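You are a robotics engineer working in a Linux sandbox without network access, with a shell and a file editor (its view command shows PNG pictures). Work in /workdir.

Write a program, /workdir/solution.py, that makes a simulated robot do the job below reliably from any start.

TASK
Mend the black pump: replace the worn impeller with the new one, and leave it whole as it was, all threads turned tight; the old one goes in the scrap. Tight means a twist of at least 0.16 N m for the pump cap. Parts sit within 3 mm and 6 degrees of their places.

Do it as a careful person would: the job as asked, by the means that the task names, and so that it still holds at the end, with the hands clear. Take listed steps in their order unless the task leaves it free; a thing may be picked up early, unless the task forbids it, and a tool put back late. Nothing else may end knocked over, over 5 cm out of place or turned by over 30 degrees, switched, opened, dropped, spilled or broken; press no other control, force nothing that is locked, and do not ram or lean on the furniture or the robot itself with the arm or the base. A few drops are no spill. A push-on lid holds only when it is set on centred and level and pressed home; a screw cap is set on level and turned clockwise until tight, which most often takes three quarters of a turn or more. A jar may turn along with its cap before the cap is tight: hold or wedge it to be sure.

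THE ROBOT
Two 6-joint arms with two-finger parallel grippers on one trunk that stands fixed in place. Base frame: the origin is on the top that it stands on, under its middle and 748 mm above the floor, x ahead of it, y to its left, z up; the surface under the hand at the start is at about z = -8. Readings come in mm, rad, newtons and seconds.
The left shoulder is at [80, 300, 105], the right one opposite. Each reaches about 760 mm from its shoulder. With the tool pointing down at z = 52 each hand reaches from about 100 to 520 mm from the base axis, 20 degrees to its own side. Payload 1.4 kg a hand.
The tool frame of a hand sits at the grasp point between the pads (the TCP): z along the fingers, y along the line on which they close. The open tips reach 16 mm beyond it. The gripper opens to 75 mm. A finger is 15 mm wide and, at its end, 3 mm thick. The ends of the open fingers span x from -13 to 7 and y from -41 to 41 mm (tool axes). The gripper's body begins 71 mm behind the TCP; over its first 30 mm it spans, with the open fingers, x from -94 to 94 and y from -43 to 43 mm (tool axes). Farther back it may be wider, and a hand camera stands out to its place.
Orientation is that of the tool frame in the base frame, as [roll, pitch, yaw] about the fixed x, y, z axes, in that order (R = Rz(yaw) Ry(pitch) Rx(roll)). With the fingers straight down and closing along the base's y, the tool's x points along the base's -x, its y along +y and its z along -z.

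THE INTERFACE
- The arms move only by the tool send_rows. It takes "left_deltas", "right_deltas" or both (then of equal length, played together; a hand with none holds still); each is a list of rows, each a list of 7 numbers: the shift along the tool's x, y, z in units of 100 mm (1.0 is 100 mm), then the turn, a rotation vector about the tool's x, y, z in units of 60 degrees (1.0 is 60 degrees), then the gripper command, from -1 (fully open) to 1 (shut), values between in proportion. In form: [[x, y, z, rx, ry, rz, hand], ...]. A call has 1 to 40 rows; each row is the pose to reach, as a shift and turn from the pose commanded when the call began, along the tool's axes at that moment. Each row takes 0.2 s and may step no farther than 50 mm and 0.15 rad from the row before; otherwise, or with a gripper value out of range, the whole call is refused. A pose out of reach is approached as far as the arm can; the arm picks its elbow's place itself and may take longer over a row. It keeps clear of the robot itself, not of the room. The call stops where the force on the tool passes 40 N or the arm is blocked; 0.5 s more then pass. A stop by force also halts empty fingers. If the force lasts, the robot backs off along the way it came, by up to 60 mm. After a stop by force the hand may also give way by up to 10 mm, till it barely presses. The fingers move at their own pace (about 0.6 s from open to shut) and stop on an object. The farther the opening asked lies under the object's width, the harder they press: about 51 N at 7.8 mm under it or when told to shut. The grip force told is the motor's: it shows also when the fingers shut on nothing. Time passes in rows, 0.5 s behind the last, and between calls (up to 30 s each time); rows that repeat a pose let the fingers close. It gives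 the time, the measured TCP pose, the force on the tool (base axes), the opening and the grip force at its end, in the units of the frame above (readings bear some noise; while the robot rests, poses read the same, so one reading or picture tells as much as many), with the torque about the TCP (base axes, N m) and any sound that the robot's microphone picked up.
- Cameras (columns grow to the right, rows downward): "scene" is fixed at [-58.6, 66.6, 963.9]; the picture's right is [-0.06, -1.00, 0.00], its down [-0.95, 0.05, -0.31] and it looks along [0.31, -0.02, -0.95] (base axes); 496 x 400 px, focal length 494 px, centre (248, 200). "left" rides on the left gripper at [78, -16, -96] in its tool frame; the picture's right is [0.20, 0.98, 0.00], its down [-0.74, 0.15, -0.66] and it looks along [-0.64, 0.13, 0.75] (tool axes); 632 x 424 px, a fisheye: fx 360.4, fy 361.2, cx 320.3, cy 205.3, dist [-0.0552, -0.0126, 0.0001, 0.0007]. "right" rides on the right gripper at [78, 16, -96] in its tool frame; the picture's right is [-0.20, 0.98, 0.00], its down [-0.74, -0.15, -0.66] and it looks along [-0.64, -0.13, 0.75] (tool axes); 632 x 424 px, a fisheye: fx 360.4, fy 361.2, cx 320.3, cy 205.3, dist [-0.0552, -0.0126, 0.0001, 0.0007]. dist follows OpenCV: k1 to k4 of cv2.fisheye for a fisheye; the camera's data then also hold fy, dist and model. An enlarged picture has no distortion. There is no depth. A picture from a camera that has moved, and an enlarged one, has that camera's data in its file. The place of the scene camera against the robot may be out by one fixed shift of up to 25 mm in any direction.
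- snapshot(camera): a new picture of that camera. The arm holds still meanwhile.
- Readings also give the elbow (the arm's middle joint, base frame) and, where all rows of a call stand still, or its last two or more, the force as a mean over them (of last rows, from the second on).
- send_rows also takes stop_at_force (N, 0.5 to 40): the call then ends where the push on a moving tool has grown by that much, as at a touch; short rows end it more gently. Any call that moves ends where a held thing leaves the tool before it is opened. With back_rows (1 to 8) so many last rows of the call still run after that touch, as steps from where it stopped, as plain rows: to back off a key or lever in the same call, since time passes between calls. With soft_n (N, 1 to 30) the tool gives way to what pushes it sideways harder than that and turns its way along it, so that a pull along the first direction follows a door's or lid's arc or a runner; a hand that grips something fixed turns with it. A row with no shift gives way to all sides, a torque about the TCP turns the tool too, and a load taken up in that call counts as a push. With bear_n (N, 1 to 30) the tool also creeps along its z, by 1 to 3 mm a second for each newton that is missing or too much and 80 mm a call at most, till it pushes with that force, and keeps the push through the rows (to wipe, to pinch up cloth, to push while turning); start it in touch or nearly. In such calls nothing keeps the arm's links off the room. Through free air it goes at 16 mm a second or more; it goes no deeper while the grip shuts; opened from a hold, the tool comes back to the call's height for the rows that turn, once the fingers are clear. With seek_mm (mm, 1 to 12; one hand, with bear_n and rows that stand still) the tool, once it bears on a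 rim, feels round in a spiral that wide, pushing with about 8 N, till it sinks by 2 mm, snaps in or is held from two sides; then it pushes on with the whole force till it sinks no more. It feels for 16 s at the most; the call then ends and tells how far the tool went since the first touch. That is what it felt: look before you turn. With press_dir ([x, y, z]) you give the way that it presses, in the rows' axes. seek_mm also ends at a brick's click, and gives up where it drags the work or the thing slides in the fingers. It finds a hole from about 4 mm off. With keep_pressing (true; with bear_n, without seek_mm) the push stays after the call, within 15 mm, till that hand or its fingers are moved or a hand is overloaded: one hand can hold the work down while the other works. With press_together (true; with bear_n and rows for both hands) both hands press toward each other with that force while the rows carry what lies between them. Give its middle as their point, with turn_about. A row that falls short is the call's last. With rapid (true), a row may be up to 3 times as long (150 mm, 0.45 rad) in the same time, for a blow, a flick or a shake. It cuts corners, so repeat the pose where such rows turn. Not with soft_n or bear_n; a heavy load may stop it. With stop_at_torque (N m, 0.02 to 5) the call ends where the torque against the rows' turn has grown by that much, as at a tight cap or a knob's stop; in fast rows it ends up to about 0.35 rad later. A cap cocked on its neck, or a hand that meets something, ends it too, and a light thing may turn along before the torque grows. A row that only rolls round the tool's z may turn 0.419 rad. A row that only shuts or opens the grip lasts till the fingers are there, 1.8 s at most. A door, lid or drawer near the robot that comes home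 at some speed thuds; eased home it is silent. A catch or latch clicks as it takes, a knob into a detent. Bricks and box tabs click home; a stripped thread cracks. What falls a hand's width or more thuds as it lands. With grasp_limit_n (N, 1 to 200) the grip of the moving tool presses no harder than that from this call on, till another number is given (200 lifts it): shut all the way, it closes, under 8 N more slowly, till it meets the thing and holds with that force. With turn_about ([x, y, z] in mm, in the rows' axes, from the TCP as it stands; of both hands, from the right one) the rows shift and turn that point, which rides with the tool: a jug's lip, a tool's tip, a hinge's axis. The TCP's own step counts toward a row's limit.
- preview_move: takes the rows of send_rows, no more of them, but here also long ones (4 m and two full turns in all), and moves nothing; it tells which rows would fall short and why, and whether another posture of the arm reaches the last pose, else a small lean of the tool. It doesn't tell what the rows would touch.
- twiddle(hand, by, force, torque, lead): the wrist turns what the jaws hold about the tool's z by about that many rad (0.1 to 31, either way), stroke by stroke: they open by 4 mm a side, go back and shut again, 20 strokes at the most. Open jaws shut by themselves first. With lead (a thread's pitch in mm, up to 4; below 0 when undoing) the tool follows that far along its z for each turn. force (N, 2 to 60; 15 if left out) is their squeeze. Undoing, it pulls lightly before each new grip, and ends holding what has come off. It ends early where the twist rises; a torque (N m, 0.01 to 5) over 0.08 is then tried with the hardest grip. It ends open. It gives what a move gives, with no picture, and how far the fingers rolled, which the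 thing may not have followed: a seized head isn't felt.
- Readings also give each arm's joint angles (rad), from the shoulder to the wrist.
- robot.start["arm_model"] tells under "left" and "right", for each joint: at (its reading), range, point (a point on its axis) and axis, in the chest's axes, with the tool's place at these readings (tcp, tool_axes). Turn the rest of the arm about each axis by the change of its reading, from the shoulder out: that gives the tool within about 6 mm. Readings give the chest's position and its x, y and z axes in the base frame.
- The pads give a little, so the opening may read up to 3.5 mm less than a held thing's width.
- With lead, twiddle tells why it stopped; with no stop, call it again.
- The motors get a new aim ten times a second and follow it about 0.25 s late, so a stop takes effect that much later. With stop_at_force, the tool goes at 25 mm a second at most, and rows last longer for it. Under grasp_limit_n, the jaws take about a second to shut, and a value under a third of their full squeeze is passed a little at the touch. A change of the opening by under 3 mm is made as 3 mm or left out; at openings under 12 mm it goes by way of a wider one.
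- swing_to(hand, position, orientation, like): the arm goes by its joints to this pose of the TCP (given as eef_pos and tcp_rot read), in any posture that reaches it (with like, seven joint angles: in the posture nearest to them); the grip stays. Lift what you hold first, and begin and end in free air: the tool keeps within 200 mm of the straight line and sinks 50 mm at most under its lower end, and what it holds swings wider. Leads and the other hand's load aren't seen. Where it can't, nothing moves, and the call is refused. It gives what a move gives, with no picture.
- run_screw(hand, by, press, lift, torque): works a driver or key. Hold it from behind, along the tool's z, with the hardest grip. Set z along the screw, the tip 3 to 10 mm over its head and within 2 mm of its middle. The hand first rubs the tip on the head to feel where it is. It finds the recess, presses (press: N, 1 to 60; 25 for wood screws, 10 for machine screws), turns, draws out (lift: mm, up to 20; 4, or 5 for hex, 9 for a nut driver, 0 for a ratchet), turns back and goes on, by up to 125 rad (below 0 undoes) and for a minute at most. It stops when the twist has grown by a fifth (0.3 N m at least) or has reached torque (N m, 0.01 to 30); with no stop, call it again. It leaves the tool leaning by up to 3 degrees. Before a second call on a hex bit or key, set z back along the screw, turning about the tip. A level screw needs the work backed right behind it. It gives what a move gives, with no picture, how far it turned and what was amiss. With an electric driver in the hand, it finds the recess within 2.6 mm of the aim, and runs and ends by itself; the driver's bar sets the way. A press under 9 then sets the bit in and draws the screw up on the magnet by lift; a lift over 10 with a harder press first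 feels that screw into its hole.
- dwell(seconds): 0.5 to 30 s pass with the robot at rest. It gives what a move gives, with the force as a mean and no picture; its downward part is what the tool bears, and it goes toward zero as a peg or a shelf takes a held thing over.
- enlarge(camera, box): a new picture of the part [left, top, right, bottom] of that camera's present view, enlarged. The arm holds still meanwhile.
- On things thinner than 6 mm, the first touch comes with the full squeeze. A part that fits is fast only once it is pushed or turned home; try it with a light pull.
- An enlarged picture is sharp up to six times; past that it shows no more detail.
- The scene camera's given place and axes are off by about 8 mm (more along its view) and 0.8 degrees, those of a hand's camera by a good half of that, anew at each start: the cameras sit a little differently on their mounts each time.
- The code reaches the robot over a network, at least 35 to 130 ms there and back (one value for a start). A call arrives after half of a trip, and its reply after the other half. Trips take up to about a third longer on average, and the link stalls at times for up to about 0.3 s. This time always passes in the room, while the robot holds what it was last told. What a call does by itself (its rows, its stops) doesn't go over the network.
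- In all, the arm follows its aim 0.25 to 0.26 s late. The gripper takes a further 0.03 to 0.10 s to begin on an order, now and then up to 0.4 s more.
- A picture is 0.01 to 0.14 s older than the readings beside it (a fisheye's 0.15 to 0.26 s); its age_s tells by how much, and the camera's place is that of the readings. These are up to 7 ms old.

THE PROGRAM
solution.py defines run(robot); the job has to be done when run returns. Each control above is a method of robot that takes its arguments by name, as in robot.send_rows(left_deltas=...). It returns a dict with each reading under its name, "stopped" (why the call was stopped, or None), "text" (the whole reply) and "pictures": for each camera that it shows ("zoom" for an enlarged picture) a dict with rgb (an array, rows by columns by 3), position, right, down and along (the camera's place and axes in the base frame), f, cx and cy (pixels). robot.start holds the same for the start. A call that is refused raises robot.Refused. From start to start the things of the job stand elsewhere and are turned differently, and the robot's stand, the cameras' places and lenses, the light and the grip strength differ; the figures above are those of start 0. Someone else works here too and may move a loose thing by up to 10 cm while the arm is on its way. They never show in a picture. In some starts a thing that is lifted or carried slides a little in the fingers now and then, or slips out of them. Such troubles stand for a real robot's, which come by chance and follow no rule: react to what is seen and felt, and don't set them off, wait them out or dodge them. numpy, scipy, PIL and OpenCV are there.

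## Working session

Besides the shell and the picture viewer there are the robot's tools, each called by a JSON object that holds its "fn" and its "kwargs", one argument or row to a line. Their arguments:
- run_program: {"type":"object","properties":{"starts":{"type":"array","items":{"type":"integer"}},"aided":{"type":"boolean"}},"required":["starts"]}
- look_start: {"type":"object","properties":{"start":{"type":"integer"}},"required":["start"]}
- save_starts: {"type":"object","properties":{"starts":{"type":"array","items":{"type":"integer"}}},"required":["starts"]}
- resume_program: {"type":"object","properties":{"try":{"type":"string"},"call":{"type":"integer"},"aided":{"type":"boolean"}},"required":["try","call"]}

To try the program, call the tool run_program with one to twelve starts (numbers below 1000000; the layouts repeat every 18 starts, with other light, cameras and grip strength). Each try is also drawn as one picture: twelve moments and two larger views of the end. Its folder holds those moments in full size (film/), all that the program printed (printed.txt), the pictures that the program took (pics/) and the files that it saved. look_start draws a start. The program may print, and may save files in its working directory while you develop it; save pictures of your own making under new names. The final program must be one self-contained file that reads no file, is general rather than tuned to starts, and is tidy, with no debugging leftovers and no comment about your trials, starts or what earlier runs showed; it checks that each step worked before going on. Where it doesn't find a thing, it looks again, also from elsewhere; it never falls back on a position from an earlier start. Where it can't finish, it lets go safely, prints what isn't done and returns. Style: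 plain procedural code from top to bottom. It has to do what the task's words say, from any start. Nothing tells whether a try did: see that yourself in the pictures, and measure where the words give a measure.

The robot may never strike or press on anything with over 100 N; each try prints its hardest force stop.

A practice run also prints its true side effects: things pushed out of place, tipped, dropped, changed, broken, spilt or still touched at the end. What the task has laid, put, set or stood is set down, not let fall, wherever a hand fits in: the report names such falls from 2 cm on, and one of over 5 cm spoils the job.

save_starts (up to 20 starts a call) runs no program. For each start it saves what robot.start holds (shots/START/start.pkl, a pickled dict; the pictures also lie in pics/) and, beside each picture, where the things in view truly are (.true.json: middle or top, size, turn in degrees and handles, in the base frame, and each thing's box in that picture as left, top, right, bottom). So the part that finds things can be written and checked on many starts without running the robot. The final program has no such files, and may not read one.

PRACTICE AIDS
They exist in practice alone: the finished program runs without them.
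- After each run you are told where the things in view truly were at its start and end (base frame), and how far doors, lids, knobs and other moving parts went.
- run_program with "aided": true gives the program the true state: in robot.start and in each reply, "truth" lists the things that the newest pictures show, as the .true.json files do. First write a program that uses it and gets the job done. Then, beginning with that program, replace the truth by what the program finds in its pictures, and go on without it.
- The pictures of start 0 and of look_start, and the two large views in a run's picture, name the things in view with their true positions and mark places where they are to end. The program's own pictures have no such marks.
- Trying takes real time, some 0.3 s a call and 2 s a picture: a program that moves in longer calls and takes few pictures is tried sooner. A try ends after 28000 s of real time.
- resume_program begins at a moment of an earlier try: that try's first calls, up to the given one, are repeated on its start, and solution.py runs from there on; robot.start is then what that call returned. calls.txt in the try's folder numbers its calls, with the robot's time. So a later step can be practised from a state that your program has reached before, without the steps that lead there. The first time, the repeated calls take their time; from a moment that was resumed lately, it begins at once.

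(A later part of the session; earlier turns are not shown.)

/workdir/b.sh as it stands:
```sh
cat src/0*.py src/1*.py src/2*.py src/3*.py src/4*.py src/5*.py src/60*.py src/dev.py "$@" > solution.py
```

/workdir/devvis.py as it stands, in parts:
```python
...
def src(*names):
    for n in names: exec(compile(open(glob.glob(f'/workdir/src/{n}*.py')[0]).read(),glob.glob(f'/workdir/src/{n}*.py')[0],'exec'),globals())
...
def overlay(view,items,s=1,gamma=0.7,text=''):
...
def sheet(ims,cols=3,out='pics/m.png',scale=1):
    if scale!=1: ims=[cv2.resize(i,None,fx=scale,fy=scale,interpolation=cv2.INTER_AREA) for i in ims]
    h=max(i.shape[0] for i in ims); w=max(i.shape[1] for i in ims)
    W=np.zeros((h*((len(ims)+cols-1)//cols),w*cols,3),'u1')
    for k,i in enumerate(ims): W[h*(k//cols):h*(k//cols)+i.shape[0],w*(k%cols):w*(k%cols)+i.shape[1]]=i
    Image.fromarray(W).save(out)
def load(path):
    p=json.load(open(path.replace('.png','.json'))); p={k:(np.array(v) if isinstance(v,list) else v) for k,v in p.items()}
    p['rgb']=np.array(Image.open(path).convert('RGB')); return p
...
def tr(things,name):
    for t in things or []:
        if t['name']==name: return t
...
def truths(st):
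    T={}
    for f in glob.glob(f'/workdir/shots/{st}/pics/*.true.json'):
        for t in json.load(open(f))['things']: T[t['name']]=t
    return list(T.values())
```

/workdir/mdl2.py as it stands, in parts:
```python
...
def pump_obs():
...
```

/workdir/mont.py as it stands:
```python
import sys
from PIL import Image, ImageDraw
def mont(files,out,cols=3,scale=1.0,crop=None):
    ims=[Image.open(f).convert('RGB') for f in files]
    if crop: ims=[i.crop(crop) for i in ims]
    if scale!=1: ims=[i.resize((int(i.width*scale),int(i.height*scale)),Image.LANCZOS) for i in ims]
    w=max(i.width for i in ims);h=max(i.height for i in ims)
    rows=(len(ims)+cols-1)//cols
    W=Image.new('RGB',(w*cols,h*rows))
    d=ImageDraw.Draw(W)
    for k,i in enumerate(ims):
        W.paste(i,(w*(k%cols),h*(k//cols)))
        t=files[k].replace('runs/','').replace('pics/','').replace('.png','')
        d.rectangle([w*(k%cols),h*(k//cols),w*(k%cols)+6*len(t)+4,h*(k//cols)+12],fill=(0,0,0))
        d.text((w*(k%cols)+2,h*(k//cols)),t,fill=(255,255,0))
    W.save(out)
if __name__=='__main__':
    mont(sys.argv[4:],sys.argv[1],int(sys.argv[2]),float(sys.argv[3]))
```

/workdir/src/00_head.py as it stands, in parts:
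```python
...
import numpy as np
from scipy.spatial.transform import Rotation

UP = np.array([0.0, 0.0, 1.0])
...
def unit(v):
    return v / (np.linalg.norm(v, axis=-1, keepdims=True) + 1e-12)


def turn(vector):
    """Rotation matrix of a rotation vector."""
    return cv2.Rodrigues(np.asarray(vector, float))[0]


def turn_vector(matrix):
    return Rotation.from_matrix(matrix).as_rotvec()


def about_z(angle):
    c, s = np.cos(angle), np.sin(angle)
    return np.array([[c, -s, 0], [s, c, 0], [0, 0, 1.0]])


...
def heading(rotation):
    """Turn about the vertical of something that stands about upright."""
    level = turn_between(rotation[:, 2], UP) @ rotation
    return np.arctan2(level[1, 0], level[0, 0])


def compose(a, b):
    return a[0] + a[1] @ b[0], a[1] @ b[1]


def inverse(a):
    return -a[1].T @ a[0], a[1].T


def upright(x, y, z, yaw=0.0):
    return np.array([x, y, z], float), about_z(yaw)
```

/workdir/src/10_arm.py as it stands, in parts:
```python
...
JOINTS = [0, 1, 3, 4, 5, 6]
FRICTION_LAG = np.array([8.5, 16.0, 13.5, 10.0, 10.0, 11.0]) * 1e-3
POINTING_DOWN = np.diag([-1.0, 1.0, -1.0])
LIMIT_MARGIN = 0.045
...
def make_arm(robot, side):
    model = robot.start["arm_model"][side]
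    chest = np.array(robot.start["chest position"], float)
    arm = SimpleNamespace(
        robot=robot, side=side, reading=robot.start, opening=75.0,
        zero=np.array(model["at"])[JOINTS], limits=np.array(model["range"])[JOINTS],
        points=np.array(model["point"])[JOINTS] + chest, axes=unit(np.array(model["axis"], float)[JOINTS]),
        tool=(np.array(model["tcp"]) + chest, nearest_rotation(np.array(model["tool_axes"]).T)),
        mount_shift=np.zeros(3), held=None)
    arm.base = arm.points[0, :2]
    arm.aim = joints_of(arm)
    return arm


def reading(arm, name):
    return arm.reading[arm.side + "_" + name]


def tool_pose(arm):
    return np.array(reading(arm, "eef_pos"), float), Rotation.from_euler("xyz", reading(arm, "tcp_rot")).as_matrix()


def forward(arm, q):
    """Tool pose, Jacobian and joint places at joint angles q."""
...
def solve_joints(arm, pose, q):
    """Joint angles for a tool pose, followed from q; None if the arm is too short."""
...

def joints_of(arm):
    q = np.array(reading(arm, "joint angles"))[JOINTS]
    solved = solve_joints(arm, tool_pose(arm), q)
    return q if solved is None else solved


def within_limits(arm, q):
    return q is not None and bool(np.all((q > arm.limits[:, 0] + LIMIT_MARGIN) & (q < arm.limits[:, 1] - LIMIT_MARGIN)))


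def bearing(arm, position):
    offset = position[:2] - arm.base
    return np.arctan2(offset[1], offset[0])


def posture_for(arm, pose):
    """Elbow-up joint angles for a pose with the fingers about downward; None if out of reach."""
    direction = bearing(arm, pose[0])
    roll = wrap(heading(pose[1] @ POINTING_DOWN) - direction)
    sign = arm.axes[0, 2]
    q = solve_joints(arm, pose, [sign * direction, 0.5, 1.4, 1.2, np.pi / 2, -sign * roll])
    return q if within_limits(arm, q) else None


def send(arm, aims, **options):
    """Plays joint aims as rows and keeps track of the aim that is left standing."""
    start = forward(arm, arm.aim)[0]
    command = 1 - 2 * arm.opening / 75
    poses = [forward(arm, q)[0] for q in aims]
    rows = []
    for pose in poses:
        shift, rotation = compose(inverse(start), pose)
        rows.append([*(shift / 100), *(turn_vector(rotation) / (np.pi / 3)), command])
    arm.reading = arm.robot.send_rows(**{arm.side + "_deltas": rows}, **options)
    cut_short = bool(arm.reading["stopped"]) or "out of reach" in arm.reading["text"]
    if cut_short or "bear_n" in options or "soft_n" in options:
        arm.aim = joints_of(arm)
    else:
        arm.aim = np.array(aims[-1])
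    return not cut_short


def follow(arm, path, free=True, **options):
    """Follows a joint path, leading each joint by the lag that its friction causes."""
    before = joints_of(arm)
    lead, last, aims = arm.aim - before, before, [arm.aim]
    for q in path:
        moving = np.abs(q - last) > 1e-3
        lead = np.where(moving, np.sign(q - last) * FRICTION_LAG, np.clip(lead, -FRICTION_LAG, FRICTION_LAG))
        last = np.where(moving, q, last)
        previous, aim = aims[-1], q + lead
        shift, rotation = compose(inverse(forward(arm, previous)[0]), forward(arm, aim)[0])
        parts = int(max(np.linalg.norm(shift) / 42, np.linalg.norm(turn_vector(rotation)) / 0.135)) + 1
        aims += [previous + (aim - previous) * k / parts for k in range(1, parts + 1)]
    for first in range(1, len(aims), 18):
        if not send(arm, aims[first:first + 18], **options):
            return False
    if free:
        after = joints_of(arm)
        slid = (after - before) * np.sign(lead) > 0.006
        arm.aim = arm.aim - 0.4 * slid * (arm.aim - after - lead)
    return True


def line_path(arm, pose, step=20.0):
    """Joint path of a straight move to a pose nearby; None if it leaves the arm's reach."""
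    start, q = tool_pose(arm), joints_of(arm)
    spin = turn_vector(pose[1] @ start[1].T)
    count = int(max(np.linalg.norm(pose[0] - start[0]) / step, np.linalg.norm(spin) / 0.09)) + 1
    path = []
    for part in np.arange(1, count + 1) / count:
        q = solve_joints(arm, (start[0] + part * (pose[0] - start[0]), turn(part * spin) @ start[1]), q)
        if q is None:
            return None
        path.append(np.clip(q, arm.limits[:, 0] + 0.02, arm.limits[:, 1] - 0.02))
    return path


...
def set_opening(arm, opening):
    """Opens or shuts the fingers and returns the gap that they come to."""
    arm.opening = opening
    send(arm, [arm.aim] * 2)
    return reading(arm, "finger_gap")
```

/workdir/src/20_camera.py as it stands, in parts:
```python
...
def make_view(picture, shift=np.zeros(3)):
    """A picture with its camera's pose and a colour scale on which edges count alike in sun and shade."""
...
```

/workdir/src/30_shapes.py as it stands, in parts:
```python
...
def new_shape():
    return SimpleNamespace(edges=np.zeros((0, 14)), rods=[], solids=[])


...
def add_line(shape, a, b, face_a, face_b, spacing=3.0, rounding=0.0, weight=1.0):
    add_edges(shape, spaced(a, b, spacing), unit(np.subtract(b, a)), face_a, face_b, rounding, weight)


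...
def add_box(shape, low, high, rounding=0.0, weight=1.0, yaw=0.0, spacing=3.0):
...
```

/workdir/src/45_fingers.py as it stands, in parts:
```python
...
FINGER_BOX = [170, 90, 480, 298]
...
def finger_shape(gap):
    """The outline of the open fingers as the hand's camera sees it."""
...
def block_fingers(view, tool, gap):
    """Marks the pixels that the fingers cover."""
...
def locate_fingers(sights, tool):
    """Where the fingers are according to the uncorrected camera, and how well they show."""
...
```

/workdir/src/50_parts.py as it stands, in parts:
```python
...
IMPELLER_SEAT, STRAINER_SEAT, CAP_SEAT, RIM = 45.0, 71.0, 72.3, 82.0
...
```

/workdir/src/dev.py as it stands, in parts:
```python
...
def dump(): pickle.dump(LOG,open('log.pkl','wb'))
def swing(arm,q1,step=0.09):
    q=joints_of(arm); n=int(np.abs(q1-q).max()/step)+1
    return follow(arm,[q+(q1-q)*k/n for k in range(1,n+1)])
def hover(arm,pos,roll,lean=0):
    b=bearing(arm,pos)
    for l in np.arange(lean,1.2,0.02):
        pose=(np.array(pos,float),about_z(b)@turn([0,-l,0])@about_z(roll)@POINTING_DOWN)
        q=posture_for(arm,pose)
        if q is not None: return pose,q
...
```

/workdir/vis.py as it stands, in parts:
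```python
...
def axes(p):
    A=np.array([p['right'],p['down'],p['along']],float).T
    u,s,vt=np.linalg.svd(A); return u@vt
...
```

```bash
cd /workdir && python - <<'E'
s=open('src/10_arm.py').read()
s=s.replace('''    lead, last, aims = arm.aim - before, before, [arm.aim]
    for q in path:
        moving = np.abs(q - last) > 1e-3
        lead = np.where(moving, np.sign(q - last) * FRICTION_LAG, np.clip(lead, -FRICTION_LAG, FRICTION_LAG))
''','''    lead, last, aims = arm.aim - before, before, [arm.aim]
    for q in path:
        moving, lag = np.abs(q - last) > 1e-3, friction_lag(arm, q)
        lead = np.where(moving, np.sign(q - last) * lag, np.clip(lead, -lag, lag))
''').replace('''def follow(arm''','''def friction_lag(arm, q):
    """How far each joint trails its aim; the shoulder's friction grows with its load."""
    stretch = np.linalg.norm(forward(arm, q)[2][4, :2] - arm.base)
    return np.array([7.5, 1.5 + 0.052 * stretch, 12.5, 10.0, 10.0, 11.0]) * 1e-3


def follow(arm''').replace("FRICTION_LAG = np.array([8.5, 16.0, 13.5, 10.0, 10.0, 11.0]) * 1e-3\n","")
open('src/10_arm.py','w').write(s)
E
cat > e12.py <<'E'
def run(robot):
    arm=make_arm(robot,'left')
    p=tool_pose(arm)[0]; d=unit(p[:2]-arm.base)
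    swing(arm,hover(arm,np.r_[arm.base+d*230,150],0)[1])
    print(arm.limits, forward(arm,joints_of(arm))[2], robot.start.keys())
    def pv(poses):
        start=forward(arm,arm.aim)[0]; rows=[]
        for pose in poses:
            shift,rotation=compose(inverse(start),pose); rows.append([*(shift/100),*(turn_vector(rotation)/(np.pi/3)),-1])
        return robot.preview_move(left_deltas=rows)
    for b,r,roll in ((-.3,147,0),(-.3,147,1.5),(-.3,180,0),(-1.2,150,0),(-1.2,200,0)):
        R=about_z(b+roll)@POINTING_DOWN; xy=arm.base+r*np.array([np.cos(b),np.sin(b)])
        out=pv([(np.r_[xy,z],R) for z in range(120,10,-10)])
        print(b,r,roll,out['text'][:600]); 
    print(out.keys())
E
sh b.sh e12.py
```

```text
(no output)
```

{"fn": "run_program", "kwargs": {
  "starts": [0],
  "aided": true
}}

```text
start 0: the program ran to its end; ended at 3 s after 6 calls; force stops 0; side effects: none; picture: runs/016_start0/film.png
truly, at the start (base frame, mm): new impeller middle [253.0, -163.0, 4.0], turned 133.0 degrees; pump cap middle [287.0, 86.0, 86.0], turned -56.0 degrees; scrap tray top [191.0, 251.0, -4.0], turned -117.0 degrees; scrap middle [191.0, 251.0, 5.0], turned -117.0 degrees; leaflet middle [571.0, 74.0, 125.0], turned -102.0 degrees
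truly, at the end (base frame, mm): new impeller middle [253.0, -163.0, 4.0], turned 133.0 degrees; pump cap middle [287.0, 86.0, 86.0], turned -56.0 degrees; scrap tray top [191.0, 251.0, -4.0], turned -117.0 degrees; scrap middle [191.0, 251.0, 5.0], turned -117.0 degrees; leaflet middle [571.0, 74.0, 125.0], turned -102.0 degrees
[[-2.6  3. ]
 [-1.5  2.1]
 [ 0.   3.1]
 [-1.5  1.5]
 [ 0.   3.1]
 [-2.1  2.1]] [[ 60.4 300.   64.1]
 [ 80.4 299.5 105. ]
 [ 80.8 299.6 369. ]
 [331.8 293.9 393.5]
 [371.6 293.1 319.6]
 [332.2 294.  284.2]] dict_keys(['stopped', 'text', 'time_s', 'left_eef_pos', 'left_tcp_rot', 'left_wrist_force', 'left_wrist_torque', 'left_finger_gap', 'left_grip_force', 'left_joint angles', 'left_elbow', 'right_eef_pos', 'right_tcp_rot', 'right_wrist_force', 'right_wrist_torque', 'right_finger_gap', 'right_grip_force', 'right_joint angles', 'right_elbow', 'chest position', 'chest axes', 'truth', 'pictures', 'arm_model'])
-0.3 147 0 left hand would fall short: row 8, 9, 10, 11 (row 8: the arm would meet the robot's body; short by 10.0 mm and 0.0 rad; no clear posture reaches the last pose from here; it does with the tool turned by [-0.122, 0.227, 0.0] rad about the base axes)
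-0.3 147 1.5 every row is in reach
-0.3 180 0 every row is in reach
-1.2 150 0 left hand would fall short: row 8, 9, 10, 11 (row 8: the arm would meet the robot's body; short by 6.0 mm and 0.0 rad; no clear posture reaches the last pose from here; it does with the tool turned by [0.105, 0.244, 0.0] rad about the base axes)
-1.2 200 0 every row is in reach
dict_keys(['stopped', 'text', 'every row is in reach', 'truth', 'pictures'])
```

```bash
cd /workdir; python mont.py pics/m.png 4 0.9 $(for i in 0 1 2 3 4 5 6 7 8 9 10 11 12 13 14 15 16 17; do echo shots/$i/pics/000_scene.png; done)
```

```text
(no output)
```

View /workdir/pics/m.png

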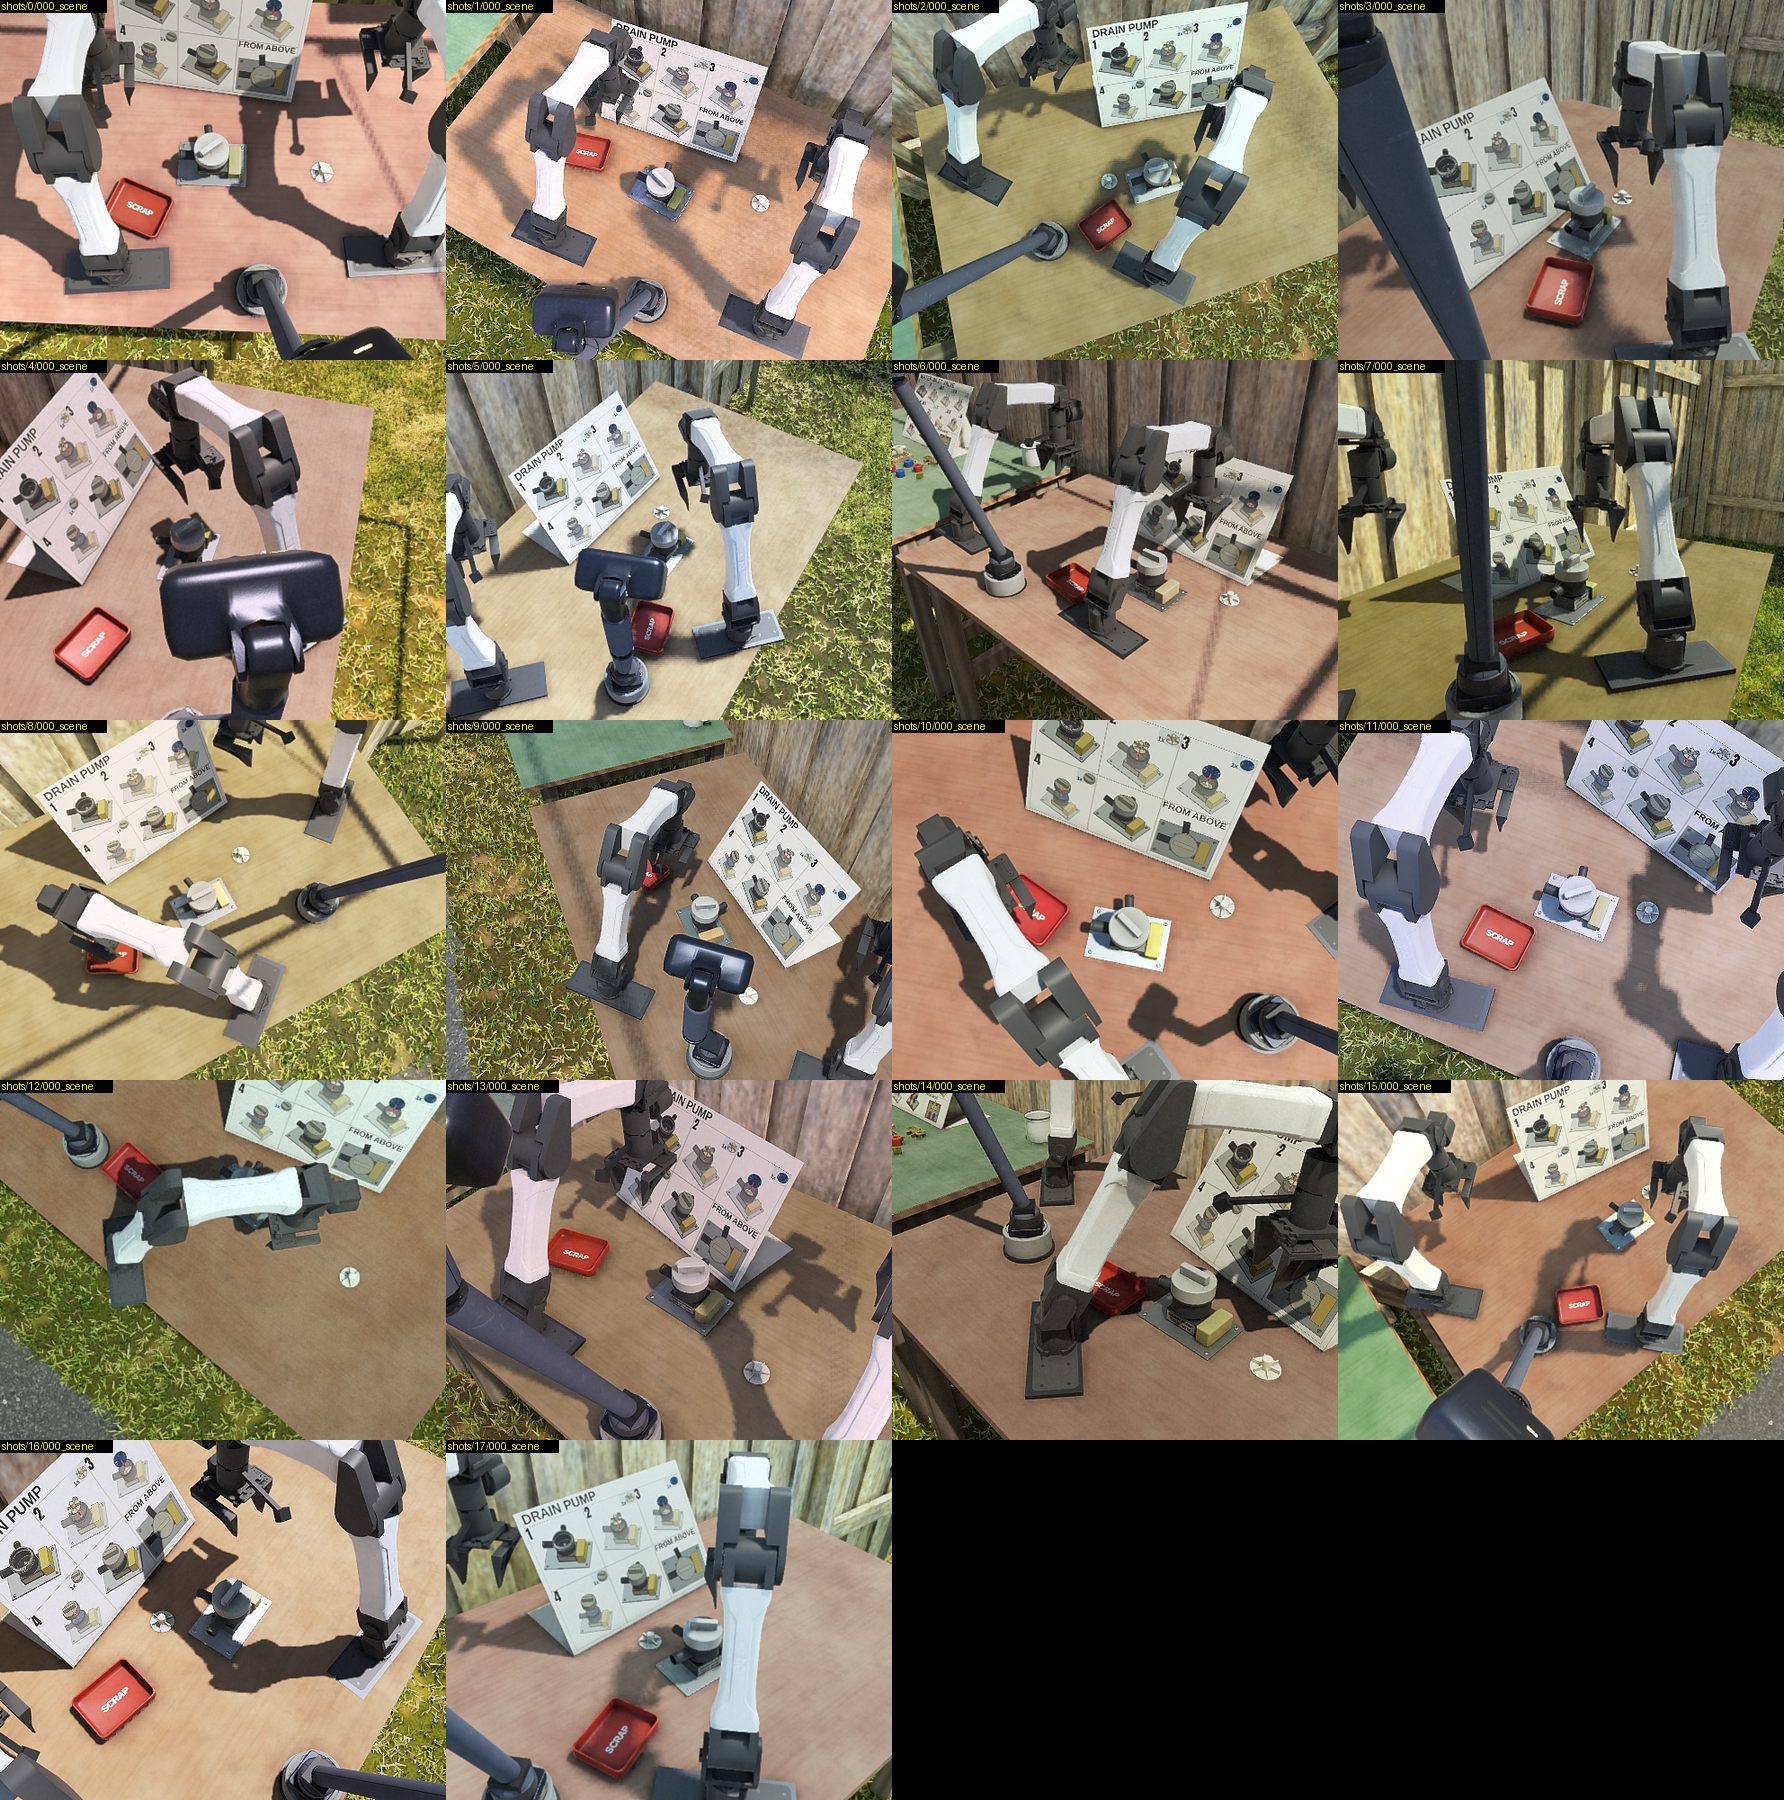

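```bash
cd /workdir && cat > t.py <<'E'
from mdl2 import *
from scipy.optimize import least_squares
obs=pump_obs(); D,PP=pickle.load(open('pD3.pkl','rb'))
G={}
for o,p in zip(obs,PP): G.setdefault((o['run'],o['e']['side']),[]).append((o['e'],p,o['true']))
pickle.dump({k:[({x:e[x] for x in('q','tool')},p,t) for e,p,t in v] for k,v in G.items()},open('G.pkl','wb'))
E
python t.py; cat > t.py <<'E'
from devvis import *
from scipy.optimize import least_squares
G=pickle.load(open('G.pkl','rb'))
for (run,side),V in G.items():
    st=int(run.split('start')[1]); arm=make_arm(SimpleNamespace(start=pickle.load(open(f'shots/{st}/start.pkl','rb'))),side)
    def res(x,full=False):
        P=upright(*x[:4]); out=[]
        for e,p,t in V:
            tool=compose(forward(arm,e['q']+x[4:10])[0],(x[13:16],turn(x[10:13])))
            seen=compose(tool,compose(inverse(e['tool']),p))
            out.append(np.r_[(seen[0]+seen[1][:,2]*82)-(P[0]+[0,0,82]),np.degrees(turn_vector(seen[1]@P[1].T))*1.5])
        if full: return np.array(out)
        return np.r_[np.ravel(out),x[4:10]/0.04*.5,x[10:13]/.007*.5,x[13:16]/.3*.5]
    t=V[0][2]; x=least_squares(res,np.r_[t[0],heading(t[1]),np.zeros(12)],x_scale=np.r_[1,1,1,[.01]*10,1,1,1]).x
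    r=res(x,True)
    print(run,side,'pump err',x[:3]-t[0],round(np.degrees(x[3]-heading(t[1])),1),'dq',np.degrees(x[4:10]),'cam',np.degrees(x[10:13]),x[13:16]); print('   rms',np.sqrt((r**2).mean(0))/[1,1,1,1.5,1.5,1.5],'raw',np.std([p[0]+p[1][:,2]*82 for e,p,t in V],0))
E
python t.py
```

```text
012_start0 left pump err [ 3.49 -0.02  2.69] 0.0 dq [-0.    0.58 -0.9   0.56  1.01 -0.37] cam [-0.01  0.37  0.01] [-0.2  -0.   -0.27]
   rms [0.77 0.65 0.35 0.11 0.19 0.27] raw [0.73 1.07 0.58]
012_start0 right pump err [ 5.01 -8.28  9.97] 0.2 dq [ 0.   -0.49 -0.07  0.05  1.4  -0.68] cam [ 0.11  0.3  -0.28] [-0.04  0.19 -0.  ]
   rms [1.19 0.88 0.76 0.32 0.19 0.61] raw [1.5  1.02 0.15]
011_start0 left pump err [2.62 0.56 1.41] 0.5 dq [ 0.    0.23 -0.37  0.2   1.02  0.16] cam [-0.14  0.11  0.  ] [ 0.21 -0.01 -0.  ]
   rms [0.48 0.35 0.38 0.06 0.09 0.16] raw [0.68 0.38 0.66]
011_start2 right pump err [-4.77 -5.22  4.03] -1.6 dq [ 0.   -1.12  0.6   0.8   0.3  -4.29] cam [-0.06 -0.23 -0.02] [ 0.1  -0.08  0.  ]
   rms [0.37 0.63 0.27 0.06 0.1  0.24] raw [2.6  1.81 0.49]
011_start3 right pump err [-13.81   0.46   3.61] 0.1 dq [-0.   -0.54  0.52  2.63 -1.54 -2.74] cam [ 0.09 -0.06  0.01] [ 0.02 -0.07 -0.  ]
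   rms [0.88 0.8  0.86 0.1  0.17 0.17] raw [1.43 1.84 1.77]
011_start6 right pump err [12.16 -2.9   1.71] -1.7 dq [-0.   -0.78 -0.34 -2.73  0.5  -2.76] cam [0.33 0.06 0.03] [ 0.15 -0.08  0.  ]
   rms [0.49 0.74 0.35 0.09 0.11 0.38] raw [2.11 3.01 1.09]
011_start8 left pump err [17.08  2.03  5.67] -0.0 dq [ 0.    0.09 -1.68 -1.95  0.19 -1.82] cam [-0.05  0.14 -0.  ] [-0.05  0.04 -0.  ]
   rms [0.6  0.56 0.32 0.07 0.09 0.21] raw [0.87 2.25 1.45]
011_start13 left pump err [11.49 -2.53  5.1 ] 0.9 dq [-0.    0.97 -2.36 -0.76 -0.57 -3.51] cam [ 0.13 -0.01 -0.04] [-0.14  0.11  0.  ]
   rms [0.85 0.75 0.42 0.21 0.14 0.21] raw [1.19 2.73 1.13]
```

```bash
cd /workdir
python - <<'E'
s=open('src/10_arm.py').read()
s=s.replace('''        mount_shift=np.zeros(3), held=None)''','''        offsets=np.zeros(6), mount=upright(0, 0, 0), held=None, hold=None)''')
s=s.replace('''def tool_pose(arm):
    return np.array''','''def read_pose(arm):
    return np.array''')
s=s.replace('''def joints_of(arm):
    q = np.array(reading(arm, "joint angles"))[JOINTS]
    solved = solve_joints(arm, tool_pose(arm), q)
    return q if solved is None else solved


def within_limits(arm, q):
    return q is not None and bool(np.all((q > arm.limits[:, 0] + LIMIT_MARGIN) & (q < arm.limits[:, 1] - LIMIT_MARGIN)))
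''','''def joints_of(arm):
    """The true joint angles, as far as the offsets of their readings are known."""
    q = np.array(reading(arm, "joint angles"))[JOINTS]
    solved = solve_joints(arm, read_pose(arm), q)
    return arm.offsets + (q if solved is None else solved)


def tool_pose(arm):
    return forward(arm, joints_of(arm))[0]


def keep_within_limits(arm, q, margin):
    return np.clip(q, arm.limits[:, 0] + arm.offsets + margin, arm.limits[:, 1] + arm.offsets - margin)
''')
s=s.replace("    return q if within_limits(arm, q) else None","    return q if q is not None and np.all(q == keep_within_limits(arm, q, LIMIT_MARGIN)) else None")
old=s[s.index('def send('):s.index('def friction_lag')]
s=s.replace(old,'''def rows_for(arm, aims):
    start = inverse(forward(arm, arm.aim - arm.offsets)[0])
    steps = [compose(start, forward(arm, q - arm.offsets)[0]) for q in aims]
    rows = [[*(shift / 100), *(turn_vector(rotation) / (np.pi / 3)), 1 - 2 * arm.opening / 75] for shift, rotation in steps]
    return {arm.side + "_deltas": rows}


def send(arm, aims, **options):
    """Plays joint aims as rows and keeps track of the aim that is left standing."""
    arm.reading = arm.robot.send_rows(**rows_for(arm, aims), **options)
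    cut_short = bool(arm.reading["stopped"]) or "out of reach" in arm.reading["text"]
    arm.aim = joints_of(arm) if cut_short or "bear_n" in options else np.array(aims[-1])
    return not cut_short


''')
s=s.replace("path.append(np.clip(q, arm.limits[:, 0] + 0.02, arm.limits[:, 1] - 0.02))","path.append(keep_within_limits(arm, q, 0.02))")
open('src/10_arm.py','w').write(s)
E
cat > src/60_hand.py <<'E'
# ---------------------------------------------------------------- looking with a hand

PUMP_BOX, PART_BOX = [130, 0, 510, 255], [200, 0, 460, 230]


def take_picture(robot, camera, box=None):
    reply = robot.enlarge(camera=camera, box=box) if box else robot.snapshot(camera=camera)
    return make_view(next(iter(reply["pictures"].values())))


def calibrate_camera(arm):
    """Finds how the hand's camera really sits, from the outline of the fingers."""
    sights = []
    for opening in (75, 40):
        gap = set_opening(arm, opening)
        sights.append((take_picture(arm.robot, arm.side, FINGER_BOX), finger_shape(gap)))
    fingers, share = locate_fingers(sights, read_pose(arm))
    arm.mount = compose(inverse(fingers), read_pose(arm))
    return share


def look(arm, box=None):
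    view, tool = take_picture(arm.robot, arm.side, box), tool_pose(arm)
    view.pose = compose(compose(tool, arm.mount), compose(inverse(read_pose(arm)), view.pose))
    block_fingers(view, tool, reading(arm, "finger_gap"))
    return view


def calibrate_joints(arm, sightings):
    """Finds the joint offsets with which several sightings of a fixed, upright thing agree.

    A sighting is the read joint angles and the thing's pose in the tool frame.
    """
    def misfit(x):
        seen = [compose(forward(arm, q + x[4:])[0], pose) for q, pose in sightings]
        errors = [np.r_[p + RIM * axes[:, 2] - x[:3], 90 * turn_vector(axes @ about_z(-x[3]))] for p, axes in seen]
        return np.concatenate([*errors, x[4:] * [60, 50, 35, 14, 14, 10]])

    first = compose(forward(arm, sightings[0][0])[0], sightings[0][1])
    guess = np.r_[first[0] + RIM * UP, heading(first[1]), np.zeros(6)]
    x = least_squares(misfit, guess, loss="soft_l1", x_scale=[1] * 3 + [0.01] * 7).x
    arm.aim, arm.offsets = arm.aim + x[4:] - arm.offsets, x[4:]
    return upright(x[0], x[1], x[2] - RIM, x[3])


E
sed -i 's/^from scipy.spatial.transform import Rotation/from scipy.optimize import least_squares\nfrom scipy.spatial.transform import Rotation/' src/00_head.py
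cat > t.py <<'E'
from devvis import *
src('50')
# leaflet and tray first look
def leaf():
    s=new_shape(); X=np.array([1.,0,0])
    for sg in (1,-1):
        for x in (-210,210): add_line(s,(x,sg*96.5,0),(x,0,265),UP,np.array([0,-1.,0]),10)
    for y,z in ((-96.5,0),(0,265)): add_line(s,(-210,y,z),(210,y,z),UP,np.array([0,-1.,0]),10)
    return s
def tray():
    s=new_shape(); add_box(s,(-65,-50,0),(65,50,25)); return s
ims=[]
for st in (2,5,10,15):
    v=make_view(load(f'shots/{st}/pics/000_scene.png')); T=truths(st); l=tr(T,'leaflet'); t=tr(T,'scrap'); z=l['foot_top_z'][0]
    ims.append(overlay(v,[(leaf(),upright(*l['centre'][:2],z,np.radians(l['yaw']))),(tray(),upright(*t['centre'][:2],z,np.radians(t['yaw'])))],s=1.8))
sheet(ims,2)
E
python t.py
```

```text
(no output)
```

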